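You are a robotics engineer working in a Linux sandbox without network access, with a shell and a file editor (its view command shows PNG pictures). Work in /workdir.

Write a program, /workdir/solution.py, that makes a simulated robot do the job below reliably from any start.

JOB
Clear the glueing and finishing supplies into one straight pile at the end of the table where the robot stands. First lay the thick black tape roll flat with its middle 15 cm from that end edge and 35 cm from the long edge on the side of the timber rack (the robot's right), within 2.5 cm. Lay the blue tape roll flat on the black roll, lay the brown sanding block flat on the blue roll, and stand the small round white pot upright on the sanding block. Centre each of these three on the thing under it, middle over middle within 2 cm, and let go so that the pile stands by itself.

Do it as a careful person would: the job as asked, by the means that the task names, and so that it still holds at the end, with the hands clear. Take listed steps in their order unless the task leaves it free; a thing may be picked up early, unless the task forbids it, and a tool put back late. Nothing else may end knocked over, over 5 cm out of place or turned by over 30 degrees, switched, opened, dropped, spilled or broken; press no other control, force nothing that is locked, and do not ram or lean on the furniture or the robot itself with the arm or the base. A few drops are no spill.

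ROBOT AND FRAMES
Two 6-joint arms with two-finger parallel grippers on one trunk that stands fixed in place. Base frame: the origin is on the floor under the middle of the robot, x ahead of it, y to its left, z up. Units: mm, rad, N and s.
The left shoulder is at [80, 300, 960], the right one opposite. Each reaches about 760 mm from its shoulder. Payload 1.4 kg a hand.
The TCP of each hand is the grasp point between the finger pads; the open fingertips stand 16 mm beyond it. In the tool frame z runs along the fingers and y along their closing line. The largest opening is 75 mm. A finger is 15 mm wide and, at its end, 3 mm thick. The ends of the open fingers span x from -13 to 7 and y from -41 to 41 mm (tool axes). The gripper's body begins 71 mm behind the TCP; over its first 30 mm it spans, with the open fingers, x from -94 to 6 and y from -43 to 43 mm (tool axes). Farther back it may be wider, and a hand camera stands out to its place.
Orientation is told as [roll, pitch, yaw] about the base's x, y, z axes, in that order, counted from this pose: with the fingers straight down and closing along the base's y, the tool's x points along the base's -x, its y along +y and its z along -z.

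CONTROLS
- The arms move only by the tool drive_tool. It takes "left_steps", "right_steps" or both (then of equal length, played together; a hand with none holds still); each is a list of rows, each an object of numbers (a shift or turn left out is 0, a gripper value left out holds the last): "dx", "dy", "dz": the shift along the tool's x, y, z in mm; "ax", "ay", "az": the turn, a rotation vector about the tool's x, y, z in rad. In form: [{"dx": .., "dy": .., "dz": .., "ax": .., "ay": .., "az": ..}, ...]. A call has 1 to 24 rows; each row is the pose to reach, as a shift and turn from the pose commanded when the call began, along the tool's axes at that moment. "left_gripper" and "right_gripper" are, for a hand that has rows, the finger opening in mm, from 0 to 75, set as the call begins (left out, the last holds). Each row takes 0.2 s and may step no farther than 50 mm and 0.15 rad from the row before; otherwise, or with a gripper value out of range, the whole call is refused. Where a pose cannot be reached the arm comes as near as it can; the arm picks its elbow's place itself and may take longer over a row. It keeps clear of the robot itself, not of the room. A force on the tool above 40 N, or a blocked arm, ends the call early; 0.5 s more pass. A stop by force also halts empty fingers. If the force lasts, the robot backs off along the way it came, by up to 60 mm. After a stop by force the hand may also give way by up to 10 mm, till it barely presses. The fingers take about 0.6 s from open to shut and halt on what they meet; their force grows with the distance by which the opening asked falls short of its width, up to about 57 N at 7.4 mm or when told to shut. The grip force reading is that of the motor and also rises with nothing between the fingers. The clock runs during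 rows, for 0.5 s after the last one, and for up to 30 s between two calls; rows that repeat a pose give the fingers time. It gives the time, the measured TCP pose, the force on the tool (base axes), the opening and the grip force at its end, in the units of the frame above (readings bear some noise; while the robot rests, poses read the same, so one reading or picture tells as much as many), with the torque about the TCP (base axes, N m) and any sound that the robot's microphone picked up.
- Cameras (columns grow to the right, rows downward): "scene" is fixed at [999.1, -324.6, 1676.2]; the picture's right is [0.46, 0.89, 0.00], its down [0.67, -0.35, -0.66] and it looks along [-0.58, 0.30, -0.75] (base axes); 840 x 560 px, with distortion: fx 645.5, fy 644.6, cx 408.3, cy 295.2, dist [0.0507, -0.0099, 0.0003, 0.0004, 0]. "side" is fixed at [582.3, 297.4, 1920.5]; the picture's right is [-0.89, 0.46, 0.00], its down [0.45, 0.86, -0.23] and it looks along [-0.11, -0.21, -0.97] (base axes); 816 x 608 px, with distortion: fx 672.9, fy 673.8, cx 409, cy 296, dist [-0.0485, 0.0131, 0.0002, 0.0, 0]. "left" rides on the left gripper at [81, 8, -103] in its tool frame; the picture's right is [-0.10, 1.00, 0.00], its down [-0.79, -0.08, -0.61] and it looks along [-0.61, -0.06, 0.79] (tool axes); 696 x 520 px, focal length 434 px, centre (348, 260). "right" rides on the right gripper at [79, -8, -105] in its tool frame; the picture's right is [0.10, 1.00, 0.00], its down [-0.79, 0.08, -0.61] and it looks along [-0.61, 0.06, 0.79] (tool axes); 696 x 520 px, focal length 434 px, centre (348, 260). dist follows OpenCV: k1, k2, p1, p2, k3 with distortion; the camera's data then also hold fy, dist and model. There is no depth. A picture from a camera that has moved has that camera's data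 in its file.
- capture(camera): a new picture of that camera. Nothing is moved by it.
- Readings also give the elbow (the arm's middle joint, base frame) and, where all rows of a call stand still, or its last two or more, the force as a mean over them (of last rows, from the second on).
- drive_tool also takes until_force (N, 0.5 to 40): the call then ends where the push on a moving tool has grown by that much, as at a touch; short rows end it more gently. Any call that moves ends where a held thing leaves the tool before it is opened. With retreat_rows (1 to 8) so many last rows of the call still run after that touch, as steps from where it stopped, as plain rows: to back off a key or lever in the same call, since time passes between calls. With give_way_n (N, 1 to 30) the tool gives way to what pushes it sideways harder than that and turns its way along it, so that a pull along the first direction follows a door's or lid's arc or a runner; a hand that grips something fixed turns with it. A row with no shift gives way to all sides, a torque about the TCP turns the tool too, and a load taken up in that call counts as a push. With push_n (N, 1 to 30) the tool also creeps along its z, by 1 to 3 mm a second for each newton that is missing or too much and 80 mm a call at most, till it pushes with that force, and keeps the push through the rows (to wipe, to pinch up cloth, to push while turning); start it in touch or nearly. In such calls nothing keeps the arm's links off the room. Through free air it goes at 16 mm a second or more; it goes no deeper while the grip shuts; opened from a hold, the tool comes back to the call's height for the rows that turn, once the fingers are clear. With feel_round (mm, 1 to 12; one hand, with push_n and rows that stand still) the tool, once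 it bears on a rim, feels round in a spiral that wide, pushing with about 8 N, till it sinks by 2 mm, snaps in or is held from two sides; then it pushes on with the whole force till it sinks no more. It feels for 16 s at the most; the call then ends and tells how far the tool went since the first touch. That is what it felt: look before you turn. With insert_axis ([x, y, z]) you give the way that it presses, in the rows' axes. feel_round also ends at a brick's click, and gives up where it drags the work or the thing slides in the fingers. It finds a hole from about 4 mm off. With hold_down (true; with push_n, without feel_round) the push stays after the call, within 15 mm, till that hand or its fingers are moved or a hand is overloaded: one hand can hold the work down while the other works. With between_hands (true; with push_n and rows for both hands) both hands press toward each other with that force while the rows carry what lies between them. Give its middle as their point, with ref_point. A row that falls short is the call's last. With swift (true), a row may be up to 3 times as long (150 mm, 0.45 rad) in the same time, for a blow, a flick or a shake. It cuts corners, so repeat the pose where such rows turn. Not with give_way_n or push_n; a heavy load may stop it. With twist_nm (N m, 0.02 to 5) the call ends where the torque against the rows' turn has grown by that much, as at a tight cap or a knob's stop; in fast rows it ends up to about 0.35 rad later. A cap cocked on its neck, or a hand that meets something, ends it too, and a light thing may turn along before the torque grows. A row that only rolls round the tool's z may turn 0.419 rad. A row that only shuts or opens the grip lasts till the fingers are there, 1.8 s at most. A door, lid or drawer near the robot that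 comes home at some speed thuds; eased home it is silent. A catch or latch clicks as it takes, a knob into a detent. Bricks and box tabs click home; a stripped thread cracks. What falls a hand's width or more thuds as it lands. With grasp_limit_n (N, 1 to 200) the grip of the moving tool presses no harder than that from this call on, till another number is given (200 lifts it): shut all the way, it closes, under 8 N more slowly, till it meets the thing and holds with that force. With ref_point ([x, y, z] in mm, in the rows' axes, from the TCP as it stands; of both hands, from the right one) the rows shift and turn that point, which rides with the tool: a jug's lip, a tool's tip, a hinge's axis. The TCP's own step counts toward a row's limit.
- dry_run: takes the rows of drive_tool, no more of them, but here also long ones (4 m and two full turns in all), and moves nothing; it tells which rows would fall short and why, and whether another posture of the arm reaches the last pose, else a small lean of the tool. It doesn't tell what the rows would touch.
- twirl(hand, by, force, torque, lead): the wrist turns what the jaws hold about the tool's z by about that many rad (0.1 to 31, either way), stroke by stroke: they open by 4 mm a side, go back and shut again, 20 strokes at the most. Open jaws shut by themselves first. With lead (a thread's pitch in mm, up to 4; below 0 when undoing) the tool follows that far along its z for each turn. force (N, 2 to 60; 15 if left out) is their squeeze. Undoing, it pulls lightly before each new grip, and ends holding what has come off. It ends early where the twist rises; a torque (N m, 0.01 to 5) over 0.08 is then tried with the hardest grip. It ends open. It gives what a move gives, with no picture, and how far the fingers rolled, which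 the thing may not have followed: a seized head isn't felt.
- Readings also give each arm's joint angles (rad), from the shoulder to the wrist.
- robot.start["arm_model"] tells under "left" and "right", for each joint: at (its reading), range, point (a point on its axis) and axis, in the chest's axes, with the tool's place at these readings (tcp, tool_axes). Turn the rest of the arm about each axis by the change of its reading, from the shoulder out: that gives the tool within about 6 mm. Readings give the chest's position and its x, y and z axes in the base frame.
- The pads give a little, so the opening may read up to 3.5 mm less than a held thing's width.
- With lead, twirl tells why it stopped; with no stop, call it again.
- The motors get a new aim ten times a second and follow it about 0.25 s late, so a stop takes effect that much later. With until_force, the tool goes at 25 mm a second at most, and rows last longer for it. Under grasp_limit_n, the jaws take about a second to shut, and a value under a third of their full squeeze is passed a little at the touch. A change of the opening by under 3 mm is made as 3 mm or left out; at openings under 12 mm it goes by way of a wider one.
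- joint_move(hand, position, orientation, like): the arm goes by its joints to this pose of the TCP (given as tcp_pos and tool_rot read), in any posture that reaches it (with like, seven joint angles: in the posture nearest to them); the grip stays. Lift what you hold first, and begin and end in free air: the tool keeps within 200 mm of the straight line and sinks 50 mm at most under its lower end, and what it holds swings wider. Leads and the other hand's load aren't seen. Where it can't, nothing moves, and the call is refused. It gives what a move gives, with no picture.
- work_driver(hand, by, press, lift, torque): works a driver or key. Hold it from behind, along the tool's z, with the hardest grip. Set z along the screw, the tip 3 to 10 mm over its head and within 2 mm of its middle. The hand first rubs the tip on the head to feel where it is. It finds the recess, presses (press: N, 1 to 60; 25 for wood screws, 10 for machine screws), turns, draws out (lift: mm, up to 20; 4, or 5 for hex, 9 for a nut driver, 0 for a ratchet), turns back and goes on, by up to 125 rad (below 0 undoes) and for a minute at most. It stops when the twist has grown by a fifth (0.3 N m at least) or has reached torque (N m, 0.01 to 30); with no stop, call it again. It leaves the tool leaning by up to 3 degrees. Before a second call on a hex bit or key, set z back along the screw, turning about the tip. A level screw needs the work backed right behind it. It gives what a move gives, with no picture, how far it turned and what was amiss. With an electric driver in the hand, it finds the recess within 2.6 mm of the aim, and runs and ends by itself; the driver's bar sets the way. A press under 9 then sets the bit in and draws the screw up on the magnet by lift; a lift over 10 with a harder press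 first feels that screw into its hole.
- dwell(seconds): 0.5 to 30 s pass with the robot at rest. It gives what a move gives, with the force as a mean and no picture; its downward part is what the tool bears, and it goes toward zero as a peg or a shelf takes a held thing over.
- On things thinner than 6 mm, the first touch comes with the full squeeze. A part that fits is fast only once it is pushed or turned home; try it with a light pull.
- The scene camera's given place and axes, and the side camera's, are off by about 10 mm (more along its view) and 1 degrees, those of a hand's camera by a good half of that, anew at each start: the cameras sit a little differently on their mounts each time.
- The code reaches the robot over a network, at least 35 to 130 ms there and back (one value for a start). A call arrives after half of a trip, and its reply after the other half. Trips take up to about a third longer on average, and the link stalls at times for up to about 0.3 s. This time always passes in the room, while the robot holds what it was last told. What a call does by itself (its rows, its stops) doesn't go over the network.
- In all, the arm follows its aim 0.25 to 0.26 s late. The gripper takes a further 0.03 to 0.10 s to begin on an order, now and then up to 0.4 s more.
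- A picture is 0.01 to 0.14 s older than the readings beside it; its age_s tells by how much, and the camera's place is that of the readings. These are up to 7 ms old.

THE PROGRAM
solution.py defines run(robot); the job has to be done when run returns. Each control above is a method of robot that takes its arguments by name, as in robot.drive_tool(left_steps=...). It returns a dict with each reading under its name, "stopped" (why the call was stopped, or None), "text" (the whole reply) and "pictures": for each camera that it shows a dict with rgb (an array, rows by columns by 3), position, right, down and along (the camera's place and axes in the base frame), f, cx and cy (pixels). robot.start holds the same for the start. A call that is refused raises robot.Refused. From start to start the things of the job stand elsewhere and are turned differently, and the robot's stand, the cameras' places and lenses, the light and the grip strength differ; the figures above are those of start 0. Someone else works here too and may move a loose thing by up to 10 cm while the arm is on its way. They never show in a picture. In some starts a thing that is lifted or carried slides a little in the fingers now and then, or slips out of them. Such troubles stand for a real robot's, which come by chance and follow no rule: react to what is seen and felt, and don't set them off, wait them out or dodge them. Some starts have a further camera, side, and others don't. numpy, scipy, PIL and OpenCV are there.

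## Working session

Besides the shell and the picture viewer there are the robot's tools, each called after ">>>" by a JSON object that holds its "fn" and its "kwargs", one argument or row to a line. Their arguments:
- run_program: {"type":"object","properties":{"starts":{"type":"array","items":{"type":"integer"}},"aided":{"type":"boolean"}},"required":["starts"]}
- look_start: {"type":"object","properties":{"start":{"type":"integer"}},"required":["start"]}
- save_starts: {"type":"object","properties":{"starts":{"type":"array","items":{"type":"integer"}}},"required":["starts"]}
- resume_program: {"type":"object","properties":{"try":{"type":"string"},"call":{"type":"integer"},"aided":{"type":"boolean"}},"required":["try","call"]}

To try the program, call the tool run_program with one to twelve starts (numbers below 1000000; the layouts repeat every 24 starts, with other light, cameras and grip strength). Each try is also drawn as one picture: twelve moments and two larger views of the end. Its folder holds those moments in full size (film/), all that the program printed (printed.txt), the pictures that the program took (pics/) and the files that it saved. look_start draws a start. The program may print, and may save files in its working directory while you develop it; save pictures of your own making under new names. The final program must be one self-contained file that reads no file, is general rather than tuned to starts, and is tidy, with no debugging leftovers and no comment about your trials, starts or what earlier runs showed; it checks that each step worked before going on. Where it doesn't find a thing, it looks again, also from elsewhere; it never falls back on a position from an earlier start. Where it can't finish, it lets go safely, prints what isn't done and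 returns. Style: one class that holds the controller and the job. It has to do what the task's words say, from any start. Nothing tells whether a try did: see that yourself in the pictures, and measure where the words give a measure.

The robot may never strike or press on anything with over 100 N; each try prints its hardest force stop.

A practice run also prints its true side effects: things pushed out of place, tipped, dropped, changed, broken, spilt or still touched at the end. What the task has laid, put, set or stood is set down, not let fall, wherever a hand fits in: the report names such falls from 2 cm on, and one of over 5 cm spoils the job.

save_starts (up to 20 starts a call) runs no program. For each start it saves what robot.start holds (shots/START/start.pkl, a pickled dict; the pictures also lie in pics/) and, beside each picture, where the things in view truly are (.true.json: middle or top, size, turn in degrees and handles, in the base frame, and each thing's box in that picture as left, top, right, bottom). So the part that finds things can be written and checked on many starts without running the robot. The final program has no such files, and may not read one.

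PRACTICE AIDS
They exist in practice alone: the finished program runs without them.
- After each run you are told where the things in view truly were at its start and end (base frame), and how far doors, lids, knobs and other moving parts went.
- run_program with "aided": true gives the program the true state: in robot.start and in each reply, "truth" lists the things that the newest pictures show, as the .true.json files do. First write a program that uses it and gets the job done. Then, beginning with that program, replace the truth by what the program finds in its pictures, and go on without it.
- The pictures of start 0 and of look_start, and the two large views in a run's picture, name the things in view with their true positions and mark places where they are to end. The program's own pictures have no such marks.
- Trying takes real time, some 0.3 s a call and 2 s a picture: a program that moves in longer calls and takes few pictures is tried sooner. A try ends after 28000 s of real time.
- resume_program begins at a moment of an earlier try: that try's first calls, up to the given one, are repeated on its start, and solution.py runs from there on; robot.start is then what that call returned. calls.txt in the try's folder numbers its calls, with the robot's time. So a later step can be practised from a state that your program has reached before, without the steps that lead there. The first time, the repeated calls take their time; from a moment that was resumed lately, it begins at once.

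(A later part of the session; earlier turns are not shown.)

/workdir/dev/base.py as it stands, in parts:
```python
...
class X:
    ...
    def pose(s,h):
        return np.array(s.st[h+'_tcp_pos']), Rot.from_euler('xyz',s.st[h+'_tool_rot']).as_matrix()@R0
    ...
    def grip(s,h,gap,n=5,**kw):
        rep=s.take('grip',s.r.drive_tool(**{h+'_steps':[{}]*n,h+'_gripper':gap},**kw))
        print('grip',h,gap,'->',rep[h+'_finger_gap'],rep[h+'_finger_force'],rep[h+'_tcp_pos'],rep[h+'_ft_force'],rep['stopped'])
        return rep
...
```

View /tmp/a.png

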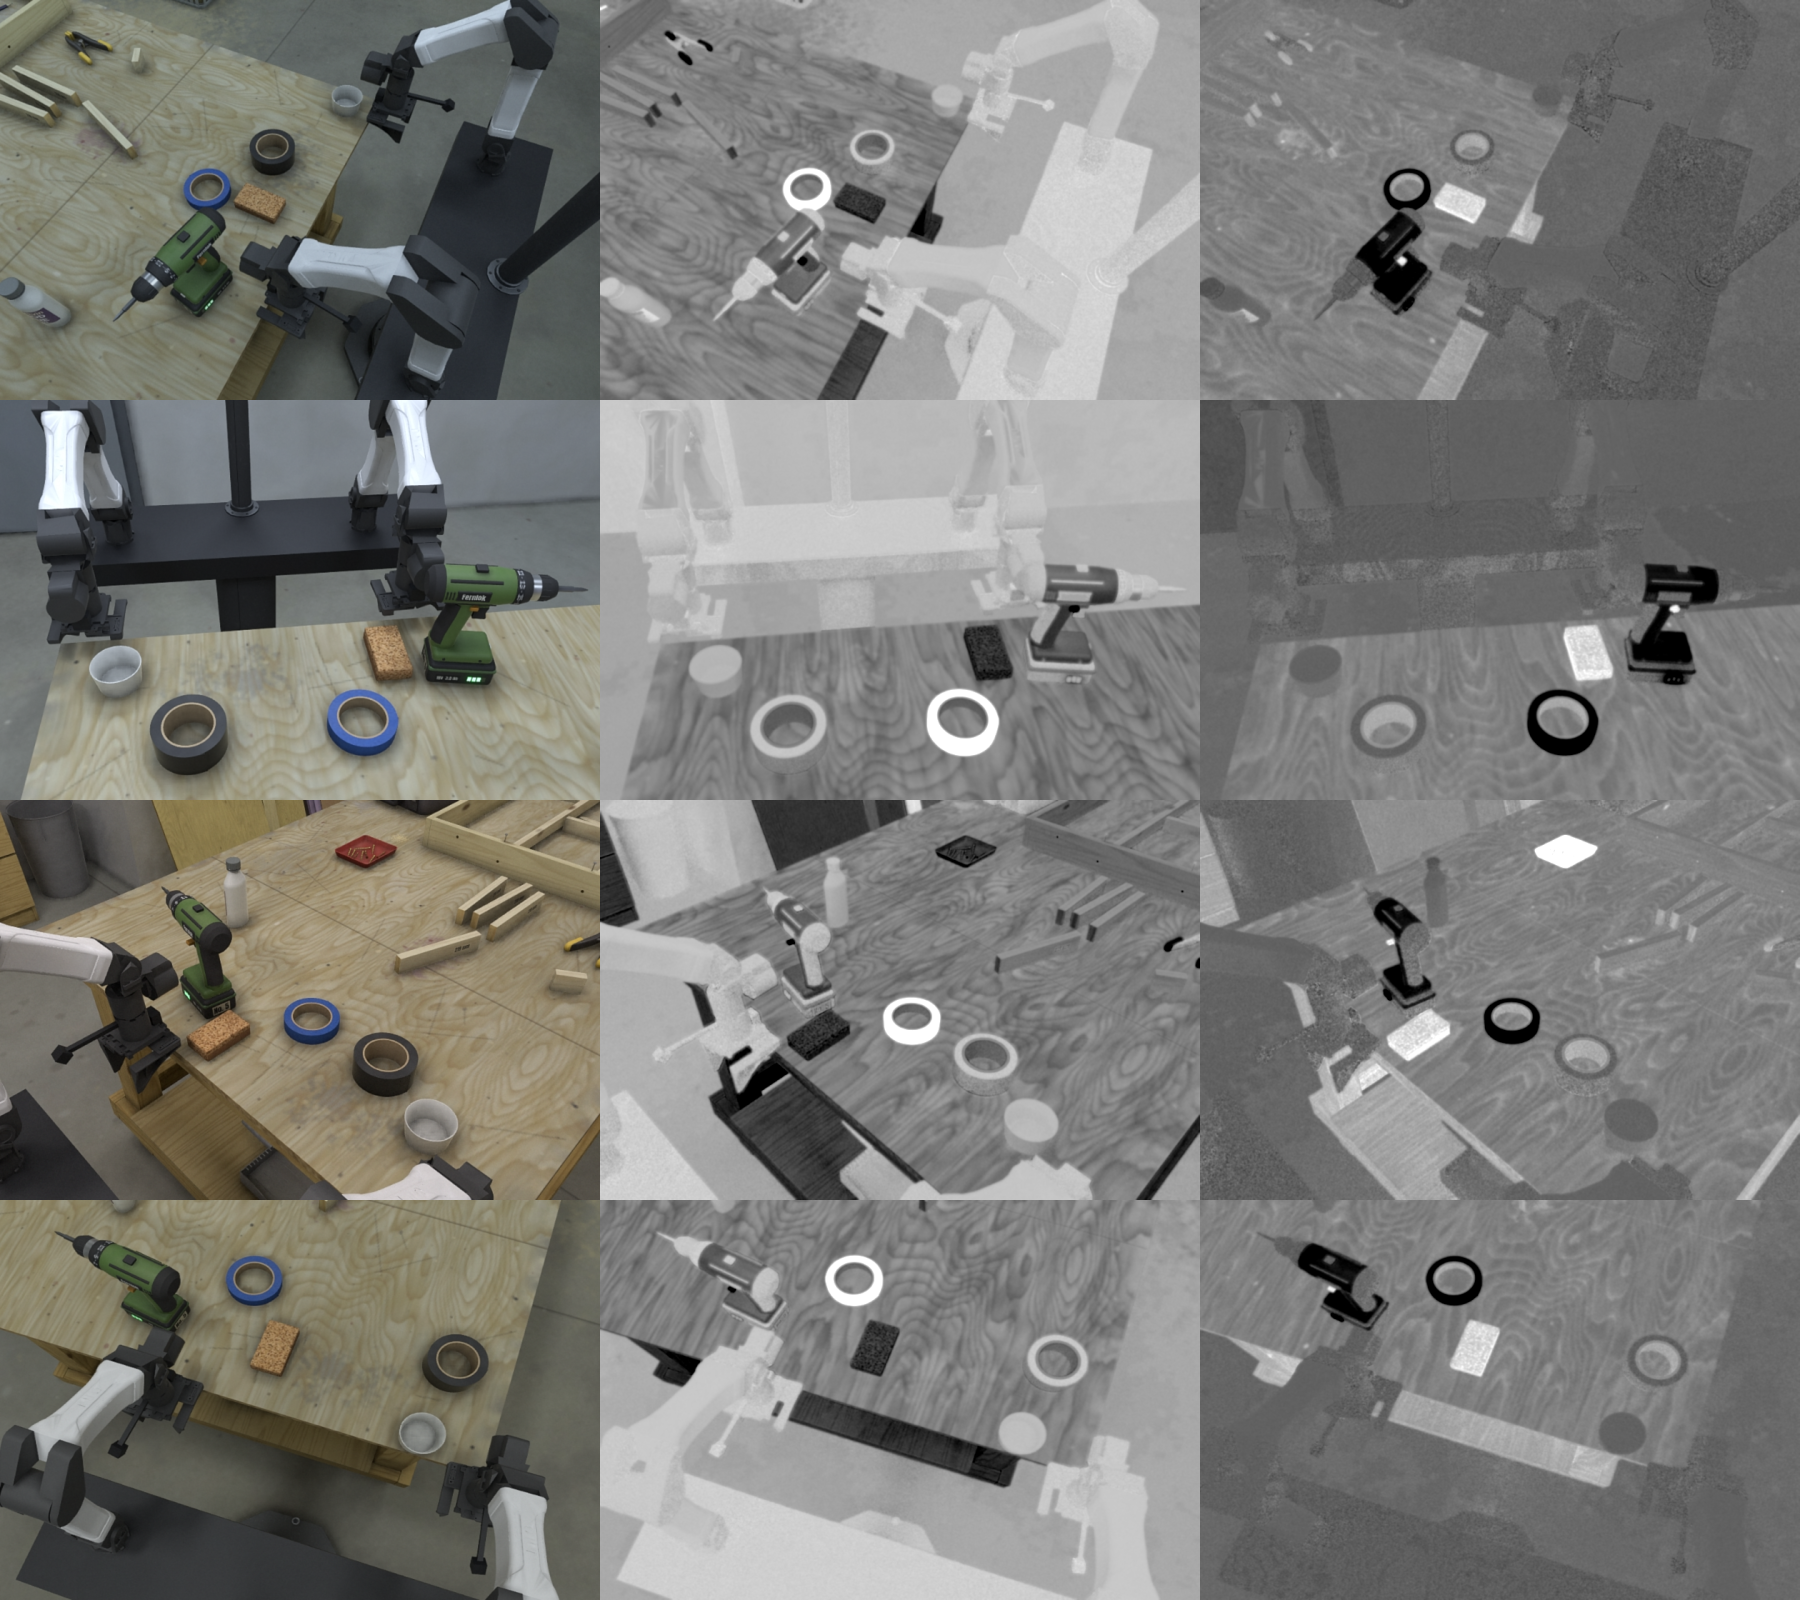

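```bash
cd /workdir && cat > dev/p0_head.py <<'E'
"""Piles up a black tape roll, a blue tape roll, a sanding block and a pot at the near end of the table.

Lengths are in mm and angles in rad, in the robot's base frame. Every thing has a shape model that is fitted to
the edges in the pictures. All cameras together give the layout; the hand's own camera guides each grip and each
setting down, since the arms' readings are not exact.
"""
from types import SimpleNamespace as Record

import cv2
import numpy as np
from scipy.spatial.transform import Rotation

DEG = np.pi / 180
UP = np.array([0.0, 0.0, 1.0])
TOOL_DOWN = np.diag([-1.0, 1.0, -1.0])
HANDS = ("right", "left")
TABLE_TOP = 900.0
FROM_END_EDGE, FROM_LONG_EDGE = 150.0, 350.0

BLACK, BLUE, BLOCK, POT = ORDER = ("black tape roll", "blue tape roll", "sanding block", "white pot")
DRILL, TABLE = "drill", "table"

# Round things: (radius, height) along the outside. wall: radius at which they are pinched; depth: how far the
# fingertips go below the top; opening: finger gap on the way in; held: finger gaps that show a good grip.
SHAPES = {
    BLACK: Record(height=48.0, radius=57.5, profile=[(57.5, 0), (57.5, 48)], core=39.7, wall=47.0,
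                  depth=27.0, opening=56.0, held=(13.0, 36.0)),
    BLUE: Record(height=25.0, radius=56.0, profile=[(56.0, 0), (56.0, 25)], core=39.7, wall=46.0,
                 depth=19.0, opening=52.0, held=(12.0, 33.0)),
    BLOCK: Record(height=30.0, radius=63.0, half=np.array([55.0, 31.0]), core=None, wall=0.0,
                  depth=23.0, opening=75.0, held=(54.0, 68.0)),
    POT: Record(height=45.0, radius=42.0, profile=[(31.0, 0), (37.0, 10), (40.0, 25), (41.5, 44)], core=None,
                wall=38.0, depth=21.0, opening=38.0, held=(1.2, 18.0)),
}
# The drill as boxes (middle, half sizes), with x towards its chuck: battery, handle, head, chuck.
DRILL_BOXES = np.array([[(0, 0, 32), (57, 38, 32)], [(-20, 0, 115), (32, 20, 55)],
                        [(-12, 0, 198), (70, 34, 36)], [(120, 0, 198), (65, 26, 26)]], float)
E
cat > dev/p1_geom.py <<'E'


# ---------------------------------------------------------------- geometry

def turn(vector):
    return Rotation.from_rotvec(vector).as_matrix()


def turn_vector(matrix):
    return Rotation.from_matrix(matrix).as_rotvec()


def length(vectors):
    return np.linalg.norm(vectors, axis=-1)


def wrap(angle, period=2 * np.pi):
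    return (angle + period / 2) % period - period / 2


def level(heading):
    """Unit vectors in the table's plane."""
    return np.stack([np.cos(heading), np.sin(heading), np.zeros_like(heading)], -1)


def heading_of(axes):
    return np.arctan2(-axes[..., 0, 1], axes[..., 1, 1])


def tool_axes(heading, pitch):
    """Fingers that close level and point along `heading`, raised from straight down by `pitch`."""
    heading, pitch = np.broadcast_arrays(np.asarray(heading, float), np.asarray(pitch, float))
    ahead, cos, sin = level(heading), np.cos(pitch)[..., None], np.sin(pitch)[..., None]
    return np.stack([-cos * ahead - sin * UP, level(heading + np.pi / 2), sin * ahead - cos * UP], -1)


def body(name, position, heading=0.0):
    """A rigid thing; its position is the middle of its underside."""
    return Record(name=name, position=np.array(position, float), axes=turn(heading * UP))


def pose_of(position, axes):
    return Record(position=np.array(position, float), axes=np.array(axes, float))


def seen_from(frame, thing):
    """The thing's pose in another pose's coordinates."""
    return Record(name=thing.name, position=(thing.position - frame.position) @ frame.axes,
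                  axes=frame.axes.T @ thing.axes)


def carried_by(frame, thing):
    return Record(name=thing.name, position=frame.position + frame.axes @ thing.position,
                  axes=frame.axes @ thing.axes)


def middle(thing):
    return thing.position + thing.axes[:, 2] * SHAPES[thing.name].height / 2


def circle(radius, height, count):
    return radius * level(np.arange(count) * 2 * np.pi / count) + height * UP


def box_corners(centre, half):
    return np.array(centre) + np.array(half) * [(x, y, z) for x in (-1, 1) for y in (-1, 1) for z in (-1, 1)]


def vertices(name, count):
    """Points in a thing's own frame whose convex hull is its shape."""
    shape = SHAPES[name]
    if name != BLOCK:
        return np.vstack([circle(radius, height, count) for radius, height in shape.profile])
    corner = circle(BLOCK_CORNER, 0, 16)
    outline = corner + np.sign(corner + 1e-6) * [*(shape.half - BLOCK_CORNER), 0]
    return np.vstack([outline, outline + shape.height * UP])


def filled(corners):
    """Points spread over a convex part, given its corners."""
    first, second = np.triu_indices(len(corners), 1)
    between = [corners[first] + (corners[second] - corners[first]) * t for t in (0.25, 0.5, 0.75)]
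    points = np.vstack([corners, *between])
    return points[np.unique(np.round(points / 11), axis=0, return_index=True)[1]]


def distance_to(thing, points):
    """Signed distance from points to a thing's solid shape."""
    local = (points - thing.position) @ thing.axes
    if thing.name == TABLE:
        beyond = [local * [-1, -1, 1]]
    elif thing.name == DRILL:
        beyond = [abs(local - centre) - half for centre, half in DRILL_BOXES]
    else:
        shape = SHAPES[thing.name]
        upward = abs(local[..., 2:] - shape.height / 2) - shape.height / 2
        across = abs(local[..., :2]) - shape.half if thing.name == BLOCK else \
            length(local[..., :2])[..., None] - shape.radius
        beyond = [np.concatenate([across, upward], -1)]
    return np.min([length(np.maximum(b, 0)) + np.minimum(b.max(-1), 0) for b in beyond], 0)


def finger_parts(gap):
    """Both fingers as convex parts in the tool's frame."""
    sections = [(-9, 2.5, 15), (-28, 7, -14), (-60, 24, -56), (-94, 24, -70)]
    parts = []
    for side in (-1, 1):
        rings = [[(x, side * (gap / 2 + y), z) for x in (8, far) for y in (0, thick)] for far, thick, z in sections]
        parts += [np.array(a + b, float) for a, b in zip(rings, rings[1:])]
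    return parts


def palm_part(gap):
    return box_corners((-43, 0, -84), (51, max(45, gap / 2 + 24), 18))


def arm_dimensions(model, chest):
    """Link lengths and joint ranges, as angles between the links, from the robot's own description of an arm."""
    point, axis = np.array(model["point"]) + chest, np.array(model["axis"])
    ranges = np.array(model["range"]) - np.array(model["at"])[:, None]
    ahead = np.cross(axis[1], UP)
    wrist = point[6] + axis[6] * ((point[5] - point[6]) @ axis[6])
    links = np.diff([point[1], point[3], point[4], wrist], axis=0)
    rise = np.arctan2(links[:, 2], links @ ahead)
    return Record(base=np.array([*point[0, :2], point[1, 2]]), offset=(point[1] - point[0]) @ ahead,
                  links=length(links), wrist=np.array(model["tool_axes"]) @ (wrist - chest - model["tcp"]),
                  ranges=[ranges[1] - rise[0], ranges[3] + rise[0] - rise[1], ranges[4] + rise[1] - rise[2],
                          np.array(model["range"][5]) - np.pi / 2, np.array(model["range"][6])])


def posture(arm, position, axes):
    """For tool poses: the reserve of reach (below 0: out of reach), and balls (centres, radii) round the links."""
    wrist = position + axes @ arm.wrist
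    swing = np.arctan2(*(wrist - arm.base).T[1::-1])
    ahead, across = level(swing), level(swing + np.pi / 2)
    fingers = axes[..., 2]
    sideways = (fingers * across).sum(-1)
    last = fingers - sideways[:, None] * across
    last /= length(last)[:, None]
    shoulder, bend = arm.base + arm.offset * ahead, wrist - arm.links[2] * last
    span = bend - shoulder
    upper, fore, reach = arm.links[0], arm.links[1], length(span)
    lift = np.arccos(np.clip((upper ** 2 + reach ** 2 - fore ** 2) / (2 * upper * reach), -1, 1))
    rise = np.arctan2(span[:, 2], (span * ahead).sum(-1)) + lift
    elbow = shoulder + upper * (np.cos(rise)[:, None] * ahead + np.sin(rise)[:, None] * UP)
    rises = [rise] + [np.arctan2(link[:, 2], (link * ahead).sum(-1)) for link in (bend - elbow, last)]
    under = np.cross(across, last)
    roll = np.arctan2((axes[..., 1] * under).sum(-1), (axes[..., 0] * under).sum(-1))
    angles = [-rises[0], rises[0] - rises[1], rises[1] - rises[2], np.arcsin(sideways), roll]
    reserve = np.min([upper + fore - reach] + [200 * np.minimum(angle - low, high - angle)
                                               for angle, (low, high) in zip(angles, arm.ranges)], 0)
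    chain = [(shoulder, elbow, 8, 42), (elbow, bend, 8, 42), (bend, wrist + 60 * fingers, 5, 34),
             (wrist - 52 * under, wrist - 62 * under, 2, 40)]
    balls = [(a + (b - a) * t, radius) for a, b, count, radius in chain for t in np.linspace(0, 1, count)]
    balls += [(position + axes @ (CAMERA_PLACE + t * (CAMERA_ROOT - CAMERA_PLACE)), 8 if t else 21)
              for t in np.linspace(0, 0.8, 7)]
    return reserve, np.stack([centre for centre, _ in balls], 1), np.array([radius for _, radius in balls], float)
E
cat >> dev/p0_head.py <<'E'
BLOCK_CORNER = 4.0
CAMERA_PLACE, CAMERA_ROOT = np.array([86.0, 0.0, -114.0]), np.array([-43.0, 0.0, -135.0])
E
cat > dev/ov.py <<'E'
import pickle,sys
exec(open('/workdir/dev/p0_head.py').read()+open('/workdir/dev/p1_geom.py').read())
tiles=[]
for s,c,box in ((1,'scene',(150,20,450,320)),(20,'scene',(200,20,500,320)),(2,'side',(50,250,400,600))):
    d=pickle.load(open(f'/workdir/shots/{s}/start.pkl','rb')); p=d['pictures'][c]
    K=np.array([[p['f'],0,p['cx']],[0,p['fy'],p['cy']],[0,0,1]]); A=np.array([p['right'],p['down'],p['along']])
    k=700/(box[2]-box[0])
    im=cv2.resize((255*(p['rgb'][box[1]:box[3],box[0]:box[2]]/255)**.6).astype(np.uint8),(700,700),interpolation=cv2.INTER_CUBIC)
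    def pr(P):
        cc=(P-p['position'])@A.T
        return (cv2.projectPoints(cc.reshape(-1,1,3),np.zeros(3),np.zeros(3),K,p['dist'])[0][:,0]-box[:2])*k, cc[:,2]
    h='left'; arm=arm_dimensions(d['arm_model'][h],np.array(d['chest position']))
    R=Rotation.from_euler('xyz',d[h+'_tool_rot']).as_matrix()@TOOL_DOWN; P=np.array(d[h+'_tcp_pos'])
    res,B,rad=posture(arm,P[None],R[None]); print(res,B[0,7],d[h+'_elbow'])
    u,z=pr(B[0])
    for a,b,r in zip(u,z,rad): cv2.circle(im,tuple(a.astype(int)),int(r*p['f']/b*k),(0,200,0),1)
    for part in finger_parts(75)+[palm_part(75)]:
        cv2.polylines(im,[cv2.convexHull(pr(P+part@R.T)[0].astype(np.int32))],True,(255,0,0),1)
    import json
    t=[t for t in json.load(open(f'/workdir/shots/{s}/pics/000_{c}.true.json'))['things'] if 'battery' in t['name']][0]
    dr=body(DRILL,[*t['centre'][:2],900],t['yaw']*DEG)
    for ce,ha in DRILL_BOXES: cv2.polylines(im,[cv2.convexHull(pr(dr.position+box_corners(ce,ha)@dr.axes.T)[0].astype(np.int32))],True,(0,0,255),1)
    tiles.append(im)
print(arm)
cv2.imwrite('/tmp/a.png',np.hstack(tiles)[:,:,::-1])
E
python3 dev/ov.py
```

```text
[111.78355313] [ 114.24359721  299.71538178 1221.73363172] [114.2, 300.1, 1221.9]
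[119.70933081] [ 115.6545925   299.66971014 1221.64711079] [116.2, 300.0, 1222.0]
[120.70167941] [ 116.34519265  300.21341755 1221.57986284] [115.8, 299.9, 1222.0]
namespace(base=array([ 60. , 300.1, 960.1]), offset=np.float64(20.0), links=array([263.99374993, 252.16609606,  74.04419376]), wrist=array([-4.40429636e+01,  3.67491939e-02, -1.66288634e+02]), ranges=[array([-3.10665748,  0.48872252]), array([-0.20538519,  2.81403481]), array([-1.29642499,  1.77535501]), array([-1.53588633,  1.53589367]), array([-2.05949,  2.05949])])
```

View /tmp/a.png

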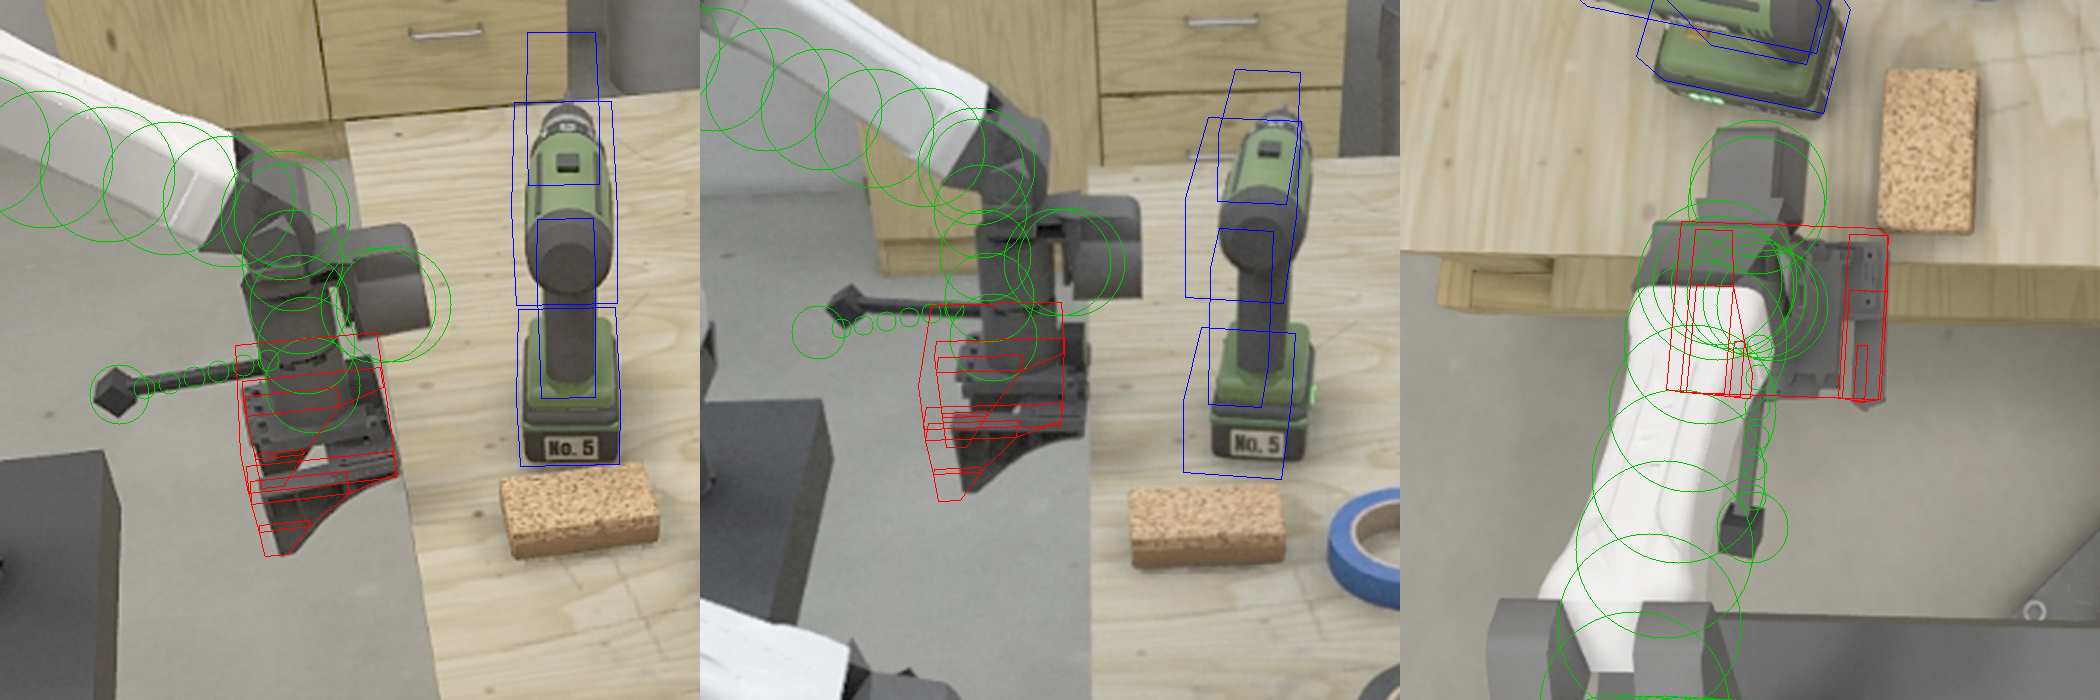

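```bash
cd /workdir && cat > dev/p2_vision.py <<'E'


# ---------------------------------------------------------------- pictures

def ramp(values, none, full):
    return np.clip((values - none) / (full - none), 0, 1)


def view_of(picture, pose):
    """A picture with its camera; the columns of the pose's axes are right, down and along."""
    rgb = cv2.GaussianBlur(picture["rgb"].astype(np.float32), (0, 0), 0.7)
    return Record(position=pose.position.copy(), axes=pose.axes.copy(), rgb=rgb,
                  free=np.ones(rgb.shape[:2], np.float32), centre=np.array([picture["cx"], picture["cy"]]),
                  focal=np.array([picture["f"], picture.get("fy", picture["f"])]),
                  dist=np.array(picture.get("dist", np.zeros(5)), float))


def project(view, points):
    """Pixels of points, and their depths. What lies behind the camera lands far outside the picture."""
    local = (points - view.position) @ view.axes
    depth = local[..., 2]
    flat = local[..., :2] / np.maximum(depth, 1)[..., None]
    if view.dist.any():
        k1, k2, p1, p2, k3 = view.dist
        x, y = np.clip(flat[..., 0], -1, 1), np.clip(flat[..., 1], -1, 1)
        r2 = x * x + y * y
        flat = flat * (1 + r2 * (k1 + r2 * (k2 + r2 * k3)))[..., None] + np.stack(
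            [2 * p1 * x * y + p2 * (r2 + 2 * x * x), p1 * (r2 + 2 * y * y) + 2 * p2 * x * y], -1)
    return np.clip(flat * view.focal + view.centre, -2e4, 2e4), depth


def sample(image, pixels):
    """Values of an image at pixels; 0 outside it."""
    flat = pixels.reshape(-1, 2).astype(np.float32)
    grid = np.pad(flat, ((0, 512 - len(flat) % 512), (0, 0))).reshape(-1, 512, 2)
    values = cv2.remap(image, grid, None, cv2.INTER_LINEAR).reshape(-1, *image.shape[2:])
    return values[:len(flat)].reshape(pixels.shape[:-1] + image.shape[2:])


def mask_out(view, parts, centres, radii):
    """Marks the robot's own convex parts and balls as hiding the picture."""
    for part in parts:
        pixels, depth = project(view, part)
        if depth.min() > 10:
            cv2.fillConvexPoly(view.free, cv2.convexHull(pixels.astype(np.int32)), 0)
    for pixel, depth, radius in zip(*project(view, centres), radii):
        if depth > 2 * radius:
            cv2.circle(view.free, tuple(pixel.astype(int).tolist()), int(radius * view.focal[0] / depth), 0, -1)
    view.free = cv2.erode(view.free, np.ones((5, 5), np.uint8), borderValue=0)


def tones(rgb):
    """Brightness, blue against yellow, and red against green, all as logarithms."""
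    log = np.log(rgb + 6)
    return np.stack([log.mean(-1), log[..., 2] - log[..., :2].mean(-1), log[..., 0] - log[..., 1]], -1)


def table_tone(view):
    """The colour of the table ahead of the robot, or None if too little of it shows."""
    points = np.stack(np.meshgrid(np.arange(480, 860, 10.0), np.arange(-240, 420, 10.0), TABLE_TOP), -1)
    pixels = project(view, points.reshape(-1, 3))[0]
    seen = tones(sample(view.rgb, pixels[sample(view.free, pixels) > 0.99]))
    if len(seen) < 100:
        return None
    return np.median(seen[seen[:, 0] >= np.percentile(seen[:, 0], 30)], 0)


def likeness(view, wood):
    """For each thing a map, from 0 to 1, of how much a pixel has its colour, judged against the table's."""
    light, blue, red = np.moveaxis(tones(view.rgb) - wood.astype(np.float32), -1, 0)
    is_blue = ramp(blue, 0.33, 0.48) * ramp(red, -0.08, -0.14)
    is_green = ramp(red, -0.12, -0.18) * ramp(blue, 0.12, 0.04)
    dark = np.maximum(ramp(light, -0.85, -1.15), ramp(light, -0.35, -0.55) * ramp(blue, 0.06, 0.12))
    return {BLUE: is_blue, DRILL: is_green, BLACK: dark * ramp(red, -0.16, -0.11) * ramp(red, 0.14, 0.09),
            BLOCK: ramp(red, 0.08, 0.13) * ramp(red, 0.5, 0.4),
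            POT: ramp(blue, 0.07, 0.15) * ramp(blue, 0.4, 0.3) * ramp(light, -0.85, -0.55) * ramp(red, -0.16, -0.11),
            TABLE: ramp(red, -0.06, -0.03) * ramp(red, 0.11, 0.07) * ramp(blue, 0.14, 0.08)
            * ramp(blue, -0.24, -0.15) * ramp(light, -1.0, -0.6)}


def hidden(view, points, things):
    """Which points lie behind one of the things."""
    way = view.position - points
    steps = np.minimum(np.arange(3, 330, 9.0), length(way)[:, None])
    rays = points[:, None] + steps[..., None] * (way / length(way)[:, None])[:, None]
    return np.any([np.zeros(len(points), bool)] + [(distance_to(t, rays) < 0.5).any(1) for t in things], 0)


def normals_of(view, points, tangents, outward):
    """Unit normals in the picture to a curve, on the side that `outward` points to."""
    pixels = project(view, points)[0]
    along = project(view, points + 0.1 * tangents)[0] - pixels
    normals = along[:, ::-1] * [-1, 1] / np.maximum(length(along), 1e-9)[:, None]
    return normals * np.sign((normals * (project(view, points + 0.1 * outward)[0] - pixels)).sum(1))[:, None]


def outline(view, thing):
    """Points on the edges that a thing shows (in its own frame), and the picture's normals that lead out of it."""
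    def placed(points):
        return thing.position + points @ thing.axes.T

    if thing.name == TABLE:
        steps = np.arange(10, 800, 10.0)[:, None]
        along = np.repeat(np.eye(3)[:2], len(steps), 0)
        points = along * np.tile(steps, (2, 1))
        return points, normals_of(view, placed(points), along @ thing.axes.T, -along[:, [1, 0, 2]] @ thing.axes.T)
    shape, corners = SHAPES[thing.name], vertices(thing.name, 72)
    pixels, depth = project(view, placed(corners))
    if depth.min() < 15:
        return np.zeros((0, 3)), np.zeros((0, 2))
    hull = cv2.convexHull(pixels.astype(np.float32), returnPoints=False)[:, 0]
    sides = pixels[np.roll(hull, -1)] - pixels[hull]
    ends = np.cumsum(length(sides))
    marks = (np.arange(80) + 0.5) * ends[-1] / 80
    side = np.searchsorted(ends, marks)
    left = ((ends[side] - marks) / length(sides)[side])[:, None]
    points = left * corners[hull[side]] + (1 - left) * corners[np.roll(hull, -1)[side]]
    normals = sides[side, ::-1] * [1, -1] / length(sides)[side, None]
    normals *= np.sign(((pixels[hull[side]] - pixels.mean(0)) * normals).sum(1))[:, None]
    eye = (view.position - thing.position) @ thing.axes - shape.height * UP
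    if shape.core and eye[2] > 0.2 * length(eye):
        core = circle(shape.core, shape.height, 36)
        inward = -core * [1, 1, 0] / shape.core @ thing.axes.T
        points = np.vstack([points, core])
        normals = np.vstack([normals, normals_of(view, placed(core), np.cross(thing.axes[:, 2], inward), inward)])
    return points, normals


def find_edges(view, like, pixels, normals, span):
    """Along each normal, the pixel where the colour `like` ends, and whether there is such an edge."""
    offsets = np.arange(-span - 2.5, span + 2.6, 0.5)
    lines = pixels[:, None] + normals[:, None] * offsets[:, None]
    rgb, inside, free = sample(view.rgb, lines), sample(like, lines), sample(view.free, lines)
    change = (rgb[:, 6:-4] - rgb[:, 4:-6]) / (rgb.mean((1, 2)) + 15)[:, None, None]
    grey = change.mean(-1)
    strength = np.hypot(grey, 2.5 * length(change - grey[..., None]))
    score = strength * inside[:, :-10] * (1 - 0.85 * inside[:, 10:]) * free[:, :-10] * free[:, 10:]
    rows = np.arange(len(pixels))
    best = (score * (1 - 0.3 * abs(offsets[5:-5]) / span)).argmax(1)
    found = score[rows, best] > 0.015
    around = np.clip(best[:, None] + np.arange(-3, 4), 0, strength.shape[1] - 1)
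    weights = strength[rows[:, None], around]
    weights = np.maximum(weights - 0.6 * weights.max(1)[:, None], 0) + 1e-9
    offset = (weights * offsets[5:-5][around]).sum(1) / weights.sum(1)
    return pixels + normals * offset[:, None], found


def match(view, thing, span, others=()):
    """Pairs the visible points of a thing's outline with edges in the picture."""
    points, normals = outline(view, thing)
    placed = thing.position + points @ thing.axes.T
    pixels = project(view, placed)[0]
    visible = np.all([sample(view.free, pixels + side * normals) > 0.99 for side in (-3, 3)], 0)
    visible &= ~hidden(view, placed, [other for other in others if other.name not in (thing.name, TABLE)])
    edges, found = find_edges(view, view.like[thing.name], pixels[visible], normals[visible], span)
    close = found & (length(edges - pixels[visible]) < 1.5)
    return Record(view=view, thing=thing, points=points[visible][found], normals=normals[visible][found],
                  edges=edges[found], seen=visible.sum() / max(len(visible), 1),
                  support=close.sum() / max(visible.sum(), 1))


def loose(item, shift, swing, pivot=None):
    """Lets a fit move a camera or thing, by about `shift` along and `swing` about the axes through `pivot`."""
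    return Record(item=item, slack=np.r_[np.broadcast_to(shift, 3), np.broadcast_to(swing, 3)].clip(1e-6),
                  pivot=np.array(item.position if pivot is None else pivot, float), moved=np.zeros(6))


def adjust(matches, unknowns, tolerance, rounds=4):
    """Moves the unknown cameras and things so that the outlines lie on their edges (robust least squares)."""
    slack = np.concatenate([unknown.slack for unknown in unknowns])
    for _ in range(rounds):
        system = np.eye(len(slack))
        pull = -np.concatenate([unknown.moved for unknown in unknowns]) / slack
        for pairs in matches:
            placed = pairs.thing.position + pairs.points @ pairs.thing.axes.T
            pixels = project(pairs.view, placed)[0]
            error = ((pairs.edges - pixels) * pairs.normals).sum(1)
            slope = np.stack([((project(pairs.view, placed + 0.01 * step)[0] - pixels) * pairs.normals).sum(1)
                              for step in np.eye(3)], 1) / 0.01
            jacobian = np.hstack([((unknown.item is pairs.thing) - (unknown.item is pairs.view))
                                  * np.hstack([slope, np.cross(placed - unknown.pivot, slope)])
                                  for unknown in unknowns]) * slack
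            weights = EDGE_WEIGHT / (1 + (error / tolerance) ** 2) ** 2
            system += jacobian.T @ (weights[:, None] * jacobian)
            pull += jacobian.T @ (weights * error)
        for unknown, step in zip(unknowns, (np.linalg.solve(system, pull) * slack).reshape(-1, 6)):
            item, swing = unknown.item, turn(step[3:])
            item.position = unknown.pivot + step[:3] + swing @ (item.position - unknown.pivot)
            item.axes = swing @ item.axes
            unknown.pivot += step[:3]
            unknown.moved += step


def fit(view, thing, shift, swing, others=(), spans=(12, 8, 5, 3, 2.5), pivot=None):
    """Fits one thing's pose to a picture, and returns the last match."""
    unknown = loose(thing, shift, swing, middle(thing) if pivot is None else pivot)
    for span in spans:
        adjust([match(view, thing, span, others)], [unknown], 0.7 * span)
    return match(view, thing, 3, others)


def colour_scores(view, name, places, headings):
    """How well a thing's colour fills its shape, and stops there, if it stood at each of the places."""
    shape = SHAPES[name]
    outward = circle(1, 0, 16)
    rim = shape.radius * outward
    if name == BLOCK:
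        rim = np.array([(x, y, 0) for x in (-1, -0.5, 0, 0.5, 1) for y in (-1, -0.4, 0.4, 1)
                        if (abs(x) == 1) != (abs(y) == 1)])
        outward, rim = np.trunc(rim), rim * [*shape.half, 0]
    axes = Rotation.from_rotvec(headings[:, None] * UP).as_matrix().transpose(0, 2, 1)
    rim, outward = places[:, None] + rim @ axes, outward @ axes
    facing = ((view.position - rim) * outward).sum(-1, keepdims=True) > 0
    top = rim - 8 * outward + shape.height * UP
    wall = np.where(facing, rim - 5 * outward + 0.4 * shape.height * UP, top)
    centre = 0.7 * places[:, None] + 0.3 * rim + shape.height * UP
    halo = rim + 11 * outward + ~facing * shape.height * UP
    inside, outside = ([top, wall], [halo, centre[:, ::2]]) if shape.core else ([top, wall, centre], [halo])
    means = []
    for group, doubt in ((inside, 0.0), (outside, 0.3)):
        pixels = project(view, np.concatenate(group, 1))[0]
        free, like = sample(view.free, pixels), sample(view.like[name], pixels)
        spare = 0.15 * free.shape[1]
        means.append(((free * like).sum(1) + spare * doubt) / (free.sum(1) + spare))
    return means[0] - means[1]


def locate(view, name, places, swing, others=()):
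    """The best fit of a thing among candidate places in one picture, or None if it is not there."""
    headings = np.arange(0, 180, 15) * DEG if name == BLOCK else np.zeros(1)
    pixels = project(view, places + SHAPES[name].height / 2 * UP)[0]
    places = places[(abs(pixels - view.centre) < view.centre + 80).all(1)]
    if not len(places):
        return None
    scores = np.array([colour_scores(view, name, places, np.full(len(places), h)) for h in headings])
    heading, score = headings[scores.argmax(0)], scores.max(0)
    results = []
    while len(results) < 3 and score.max() > 0.3:
        best = score.argmax()
        thing = body(name, places[best], heading[best])
        wide = 12 * view.focal[0] / length(thing.position - view.position)
        result = fit(view, thing, 30, (swing, swing, 0.3 if name == BLOCK else 0), others,
                     np.geomspace(max(wide, 6), 2.5, 6))
        result.merit = result.support * min(1, 0.5 + result.seen) + 0.5 * score[best]
        results.append(result)
        score[length((places - places[best])[:, :2]) < 45] = 0
        if result.merit > 1.1:
            break
    return max((r for r in results if r.support > 0.55 and r.seen > 0.25), key=lambda r: r.merit, default=None)


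def grid(centre, half, step, heights=(0,)):
    """Candidate places round a centre."""
    xs, ys = (np.arange(-(h // step), h // step + 1) * step for h in np.broadcast_to(half, 2))
    return np.array(centre, float) + np.stack(np.meshgrid(xs, ys, np.array(heights, float)), -1).reshape(-1, 3)


def locate_table(views, others):
    """The table as a frame at its near right corner, from the two lines along which the wood ends."""
    steps, across = np.arange(0, 700, 12.0), np.arange(-260, 261, 4.0)
    best = None
    for heading in np.arange(-8, 8.1, 1) * DEG:
        origin, axes = np.array([420.0, -380.0, TABLE_TOP]), turn(heading * UP)
        corner, total = origin.copy(), []
        for normal, along, start in ((axes[:, 0], axes[:, 1], 120), (axes[:, 1], axes[:, 0], 30)):
            points = origin + across[:, None, None] * normal + (start + steps)[:, None] * along
            score = 0
            for view in views:
                pixels = [project(view, points + side * normal)[0] for side in (6, 14, -6, -14)]
                free = np.prod([sample(view.free, p) for p in pixels], 0)
                wood = [sample(view.like[TABLE], p) for p in pixels]
                score = score + (free * (np.minimum(*wood[:2]) - np.maximum(*wood[2:]))).clip(-0.1).sum(1)
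            corner += across[score.argmax()] * normal
            total.append(score.max())
        if best is None or sum(total) > sum(best[0]):
            best = total, body(TABLE, corner, heading)
    return best[1] if min(best[0]) > 5 else None


def calibrate_on_fingers(view, gap):
    """Corrects the pose of a hand's camera, given in the tool's frame, until the fingers' outline fits."""
    corners = np.array([(7, 21.3, -50), (7, 6.35, -14), (7, 1.75, 12.3), (7, -0.9, 12.3), (-8.4, 0, 14.3),
                        (-42, 0, -35)]) + [0, gap / 2, 0]
    points, tangents = [], []
    for side in (1, -1):
        line = corners * [1, side, 1]
        for a, b, count in zip(line, line[1:], (12, 8, 3, 5, 12)):
            points.append(a + (b - a) * np.linspace(0.15, 0.85, count)[:, None])
            tangents.append(np.tile(side * (b - a) / length(b - a), (count, 1)))
    points, tangents = np.vstack(points), np.vstack(tangents)
    light = tones(view.rgb)[..., 0]
    dark = ramp(light - np.percentile(light, 75), -0.25, -0.6)
    tool, camera = pose_of(np.zeros(3), np.eye(3)), loose(view, 5, 0.5 * DEG)
    for span in (60, 40, 25, 15, 8, 5, 3, 3):
        pixels = project(view, points)[0]
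        along = project(view, points + 0.1 * tangents)[0] - pixels
        normals = along[:, ::-1] * [-1, 1] / length(along)[:, None]
        edges, found = find_edges(view, dark, pixels, normals, span)
        adjust([Record(view=view, thing=tool, points=points[found], normals=normals[found], edges=edges[found])],
               [camera], 0.7 * span)
    return np.mean(found & (length(edges - pixels) < 1.5)) > 0.7
E
echo 'EDGE_WEIGHT = 1.0' >> dev/p0_head.py
cat > dev/lib.py <<'E'
import pickle,sys,json,glob,os,time
for _f in sorted(glob.glob('/workdir/dev/p[0-2]_*.py')): exec(compile(open(_f).read(),_f,'exec'))
NAMES={BLACK:'duct tape',BLUE:'masking tape',BLOCK:'sanding block',POT:'glue pot'}
STARTS=sorted(int(p.split('/')[-2]) for p in glob.glob('/workdir/shots/*/start.pkl'))
def load(s):
    d=pickle.load(open(f'/workdir/shots/{s}/start.pkl','rb')); th={}
    for f in glob.glob(f'/workdir/shots/{s}/pics/*.true.json'):
        for t in json.load(open(f))['things']: th[t['name']]=t
    return d,truth_bodies(th)
def truth_bodies(th):
    T={n:body(n,[*th[m]['centre'][:2],th[m]['foot_top_z'][0]],th[m]['yaw']*DEG*(n==BLOCK)) for n,m in NAMES.items() if m in th}
    if 'number 5 battery pack' in th: b=th['number 5 battery pack']; T[DRILL]=body(DRILL,[*b['centre'][:2],900],b['yaw']*DEG)
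    if 'near table end' in th: e=th['near table end']['top']; T[TABLE]=body(TABLE,[e[0]-140,e[1]-450,900])
    return T
def toolpose(d,h): return pose_of(d[h+'_tcp_pos'],Rotation.from_euler('xyz',d[h+'_tool_rot']).as_matrix()@TOOL_DOWN)
def campose(p): return pose_of(p['position'],np.array([p['right'],p['down'],p['along']]).T)
def fixedview(d,c):
    p=d['pictures'][c]; v=view_of(p,campose(p))
    for h in HANDS:
        t=toolpose(d,h); arm=arm_dimensions(d['arm_model'][h],np.array(d['chest position']))
        _,B,r=posture(arm,t.position[None],t.axes[None])
        mask_out(v,[t.position+q@t.axes.T for q in finger_parts(75)+[palm_part(75)]],B[0],r)
    v.like=likeness(v,table_tone(v)); return v
def draw(v,ms,k=1):
    im=np.clip(v.rgb*(0.6+0.4*v.free[...,None]),0,255).astype(np.uint8)
    im=cv2.resize(im,None,fx=k,fy=k,interpolation=cv2.INTER_CUBIC)
    for m in ms:
        if m is None: continue
        for p in m.edges: cv2.circle(im,tuple(((p+.5)*k).astype(int).tolist()),1,(0,255,0),-1)
        pts,_=outline(v,m.thing)
        for p in project(v,m.thing.position+pts@m.thing.axes.T)[0]: cv2.circle(im,tuple(((p+.5)*k).astype(int).tolist()),1,(255,0,0),-1)
    return im[:,:,::-1].copy()
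E
cat > dev/t1.py <<'E'
from lib import *
for s in STARTS:
    d,T=load(s); line=f'{s:3d}'
    for h in HANDS:
        p=d['pictures'][h]; c=campose(p); c.name=h; v=view_of(p,seen_from(toolpose(d,h),c)); p0=v.position.copy()
        ok=calibrate_on_fingers(v,75)
        if not ok: line+=f' FINGERS {h} {np.round(v.position-p0,1)}'
    for c in ('scene','side'):
        v=fixedview(d,c); t=time.time(); line+=' |'
        for n in ORDER:
            m=locate(v,n,grid((600,-20,900),(240,450),8),1*DEG)
            line+=' --------------' if m is None else ' %3.0f %.2f %.2f '%(length((m.thing.position-T[n].position)[:2]),m.support,m.seen)
        tb=locate_table([v],[]); line+=' none' if tb is None else ' T%4.0f %4.0f %2.0f'%(*(tb.position-T[TABLE].position)[:2],heading_of(tb.axes)/DEG)
    print(line,'%.1f'%(time.time()-t))
E
cd dev && python3 t1.py
```

```text
  0 |   1 0.94 1.00    2 1.00 1.00   21 0.96 1.00   30 0.66 0.59  T  -8   -4  1 |  20 0.96 1.00   20 1.00 1.00   24 1.00 1.00  -------------- T  12  -24 -0 1.2
  1 |  12 0.98 1.00   11 1.00 1.00   31 0.97 1.00   43 0.59 0.91  T  -7   16 -1 |   2 0.93 1.00    2 1.00 1.00    1 1.00 1.00    7 0.75 1.00  T  -4   -4 -0 0.9
  2 |   4 0.89 1.00    3 1.00 1.00   18 0.95 1.00    7 0.65 1.00  T  -8   -4 -0 |   4 0.90 1.00    6 1.00 1.00   10 1.00 0.96    1 0.80 1.00  T  -0    4  1 0.9
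  3 |  20 0.99 1.00   22 1.00 1.00   36 0.97 1.00    6 0.70 1.00  T -12  -32 -0 |  20 0.94 1.00   19 1.00 1.00   16 1.00 1.00   29 0.80 0.51  T -20  -16 -0 0.9
  4 |  13 1.00 1.00   13 1.00 1.00   43 0.95 1.00  180 0.74 0.34  T   4    8 -1 |   6 0.99 1.00    8 1.00 1.00    2 1.00 1.00    8 1.00 1.00  T  -4   -8 -0 0.8
  5 |  16 0.93 1.00   18 0.97 1.00    6 0.95 1.00   47 0.65 1.00  T   0   -4 -1 |   6 0.90 1.00    5 1.00 1.00    4 0.97 1.00    5 0.81 1.00  T  -8    0 -0 0.9
  6 |  14 0.90 1.00   20 1.00 1.00   32 1.00 1.00   20 0.65 1.00  T -20   -2 -0 |   7 0.92 1.00    7 1.00 1.00   18 0.99 1.00    7 0.93 1.00  T  -4    6 -0 0.8
  8 |   8 0.94 1.00    8 0.97 1.00    9 0.94 1.00   23 0.62 1.00  T   4  -10 -0 |  13 0.93 1.00   12 1.00 1.00   21 1.00 1.00  -------------- T   8   -6 -0 0.8
  9 |  11 0.90 1.00   10 1.00 1.00   13 0.95 1.00  -------------- T  -2  -12 -1 |  20 0.74 1.00   18 1.00 1.00   26 1.00 1.00   17 1.00 1.00  T   6   12 -0 0.9
 10 |   7 0.90 1.00    9 1.00 1.00   19 0.94 1.00   34 0.59 0.61  T -17   11 -2 |  13 0.93 1.00   14 1.00 1.00   27 0.96 1.00   50 0.57 0.72  T -12    6 -0 0.8
 11 |  15 0.95 1.00   17 1.00 1.00   32 1.00 1.00   15 0.79 1.00  T  -1   12  1 |  16 0.87 1.00   16 1.00 1.00   17 1.00 1.00   19 0.78 1.00  T -16  -12 -0 0.7
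 12 |  15 0.98 1.00   15 1.00 1.00   26 1.00 1.00  -------------- none |  11 1.00 1.00   15 1.00 1.00   19 1.00 1.00   14 1.00 0.57  T -16    6 -0 0.7
 13 |  12 0.93 1.00   18 1.00 1.00   22 0.99 0.93  -------------- T  -4  149  2 |   5 0.88 1.00    6 1.00 1.00   10 0.96 0.95    5 1.00 1.00  T -10    4 -1 0.8
 14 |   2 0.91 1.00    3 1.00 1.00   17 0.94 1.00    6 0.61 1.00  T  -0    6 -1 |   5 0.96 1.00    3 1.00 1.00   14 0.97 1.00    5 0.76 1.00  T  -4  -10 -0 1.1
 15 |  15 1.00 1.00   11 1.00 1.00    6 0.88 1.00   40 0.90 1.00  T  17    4  1 |   7 0.96 1.00    5 1.00 1.00   13 0.97 1.00   66 1.00 0.62  T   0   -8 -0 0.9
 16 |  36 0.97 1.00   32 0.98 1.00   47 0.94 1.00   19 0.70 0.88  T -45  -13 -1 |  11 0.77 1.00   15 1.00 1.00   19 1.00 1.00   13 0.99 1.00  T   0   18 -0 0.9
 17 |   8 0.93 1.00    6 1.00 1.00   20 1.00 1.00  -------------- none |  17 0.97 1.00   16 1.00 1.00   23 1.00 1.00   17 0.79 1.00  T   4   16 -0 0.9
 18 |  16 1.00 1.00   12 1.00 1.00   14 0.96 1.00  -------------- T  -8  -28 -0 |   6 0.88 1.00    7 1.00 1.00    7 1.00 1.00   34 0.66 0.85  T  -8   -8 -1 0.9
 19 |   7 1.00 1.00    8 0.93 1.00   10 1.00 1.00   46 0.81 0.86  T -12  -16 -0 |  23 0.97 1.00   23 1.00 1.00   25 1.00 1.00   66 0.59 0.72  T -20   -8 -0 0.8
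 20 |  21 1.00 1.00   20 1.00 1.00   27 0.97 1.00  -------------- none |  11 0.89 1.00   12 1.00 1.00   22 1.00 1.00   12 0.85 1.00  T   8    2 -0 0.9
 21 |  11 0.97 1.00   13 1.00 1.00    0 0.90 1.00   44 0.61 1.00  T  24    8 -0 |   6 0.83 1.00   12 1.00 1.00   11 1.00 1.00   11 0.75 1.00  T   8   12 -0 0.9
 22 |  14 1.00 1.00   19 1.00 1.00   29 1.00 1.00  -------------- T  -0   14 -1 |  16 0.92 1.00   17 1.00 1.00   19 1.00 1.00   15 1.00 1.00  T   4   18 -0 0.9
 23 |  20 0.99 1.00   18 1.00 0.88   36 0.94 1.00   22 0.69 1.00  T  -8   16 -1 |   1 0.90 1.00    2 1.00 1.00   12 0.99 1.00    4 0.84 1.00  T  -2   -4 -0 0.8
 24 |  10 1.00 1.00    8 1.00 1.00   18 1.00 1.00   17 0.84 0.61  T -40  -16 -0 |  10 0.90 1.00    8 1.00 1.00   14 1.00 1.00   14 1.00 0.53  T -16    9 -1 0.9
 25 |  19 0.93 1.00   20 0.99 1.00   32 0.94 1.00   30 0.59 1.00  T   4  -16 -0 |  11 0.79 1.00    9 1.00 1.00   17 1.00 1.00   10 1.00 1.00  T  -4    8 -0 0.8
 26 |  20 0.91 1.00   24 1.00 1.00   29 1.00 0.95   19 0.75 1.00  T -12   -9  1 |   2 0.97 1.00    3 1.00 1.00    5 1.00 0.97    7 0.79 1.00  T  -4    0 -0 1.0
 27 |   5 0.90 1.00   10 1.00 1.00   19 1.00 1.00  -------------- T   4   -9  2 |  11 0.79 1.00   12 1.00 1.00   17 0.99 1.00   13 0.74 1.00  T -16   -8 -0 0.8
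 28 |  18 0.96 1.00   18 1.00 1.00    3 0.95 1.00   26 0.76 0.82  T  -4  -20  1 |   9 0.85 1.00   10 1.00 1.00   12 1.00 1.00   10 1.00 1.00  T -12    4 -0 0.9
 29 |   2 0.91 1.00    4 1.00 1.00   16 1.00 1.00    5 0.72 1.00  T  -7  241 -2 |  13 0.95 1.00   14 1.00 1.00   28 0.95 1.00  -------------- T  -8  -12 -1 1.0
 30 |  38 1.00 1.00   32 1.00 1.00   37 0.96 1.00  -------------- T  23  -30  1 |  10 0.83 1.00   11 1.00 1.00   10 1.00 1.00    8 1.00 1.00  T  -7  -10 -1 0.8
 32 |  19 0.97 1.00   19 1.00 1.00   30 1.00 1.00  -------------- none |   4 0.86 1.00    4 1.00 1.00   10 0.99 1.00    1 1.00 0.85  T  -4    2 -0 0.9
 33 |   6 0.91 1.00    6 1.00 1.00   22 1.00 0.91    4 0.97 0.49  T  -2    4 -0 |   7 0.93 1.00    6 1.00 1.00    5 0.88 0.90   13 0.65 1.00  T  -6    4 -0 0.8
 34 |  27 0.96 1.00   33 0.96 0.84   19 0.94 1.00  -------------- T  -2  -25 -2 |   8 0.96 1.00    8 1.00 1.00    3 1.00 1.00    3 0.69 1.00  T   0   14 -0 0.9
 35 |  10 1.00 1.00    8 1.00 1.00   27 0.97 1.00   35 0.72 1.00  T  -4    4  1 |   9 0.97 1.00    8 1.00 1.00   10 1.00 1.00   15 0.72 1.00  T  -8   -8 -0 0.7
 36 |  21 0.93 1.00   19 1.00 1.00   13 0.95 1.00  -------------- T  28  -14 -0 |  12 0.80 1.00   10 1.00 1.00   15 0.99 1.00   40 0.71 0.74  T   5  -14  1 0.8
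 37 |   9 0.91 1.00   13 1.00 1.00   20 0.86 0.93  -------------- T -10  152 -0 |  12 0.83 1.00   15 1.00 1.00   21 0.92 0.90   15 1.00 1.00  T  -6   12 -0 0.8
 38 |  10 0.88 1.00   11 1.00 1.00   11 1.00 1.00   60 0.75 0.65  none |   3 0.87 1.00    5 1.00 1.00    7 1.00 1.00    5 1.00 1.00  T  -4    2 -0 0.9
 39 |  23 0.91 1.00   21 1.00 1.00   35 0.99 1.00   59 0.59 0.79  T -36    0 -0 |   7 0.96 1.00    7 1.00 1.00   10 1.00 1.00   20 0.69 0.90  T   0  -12 -0 1.3
```

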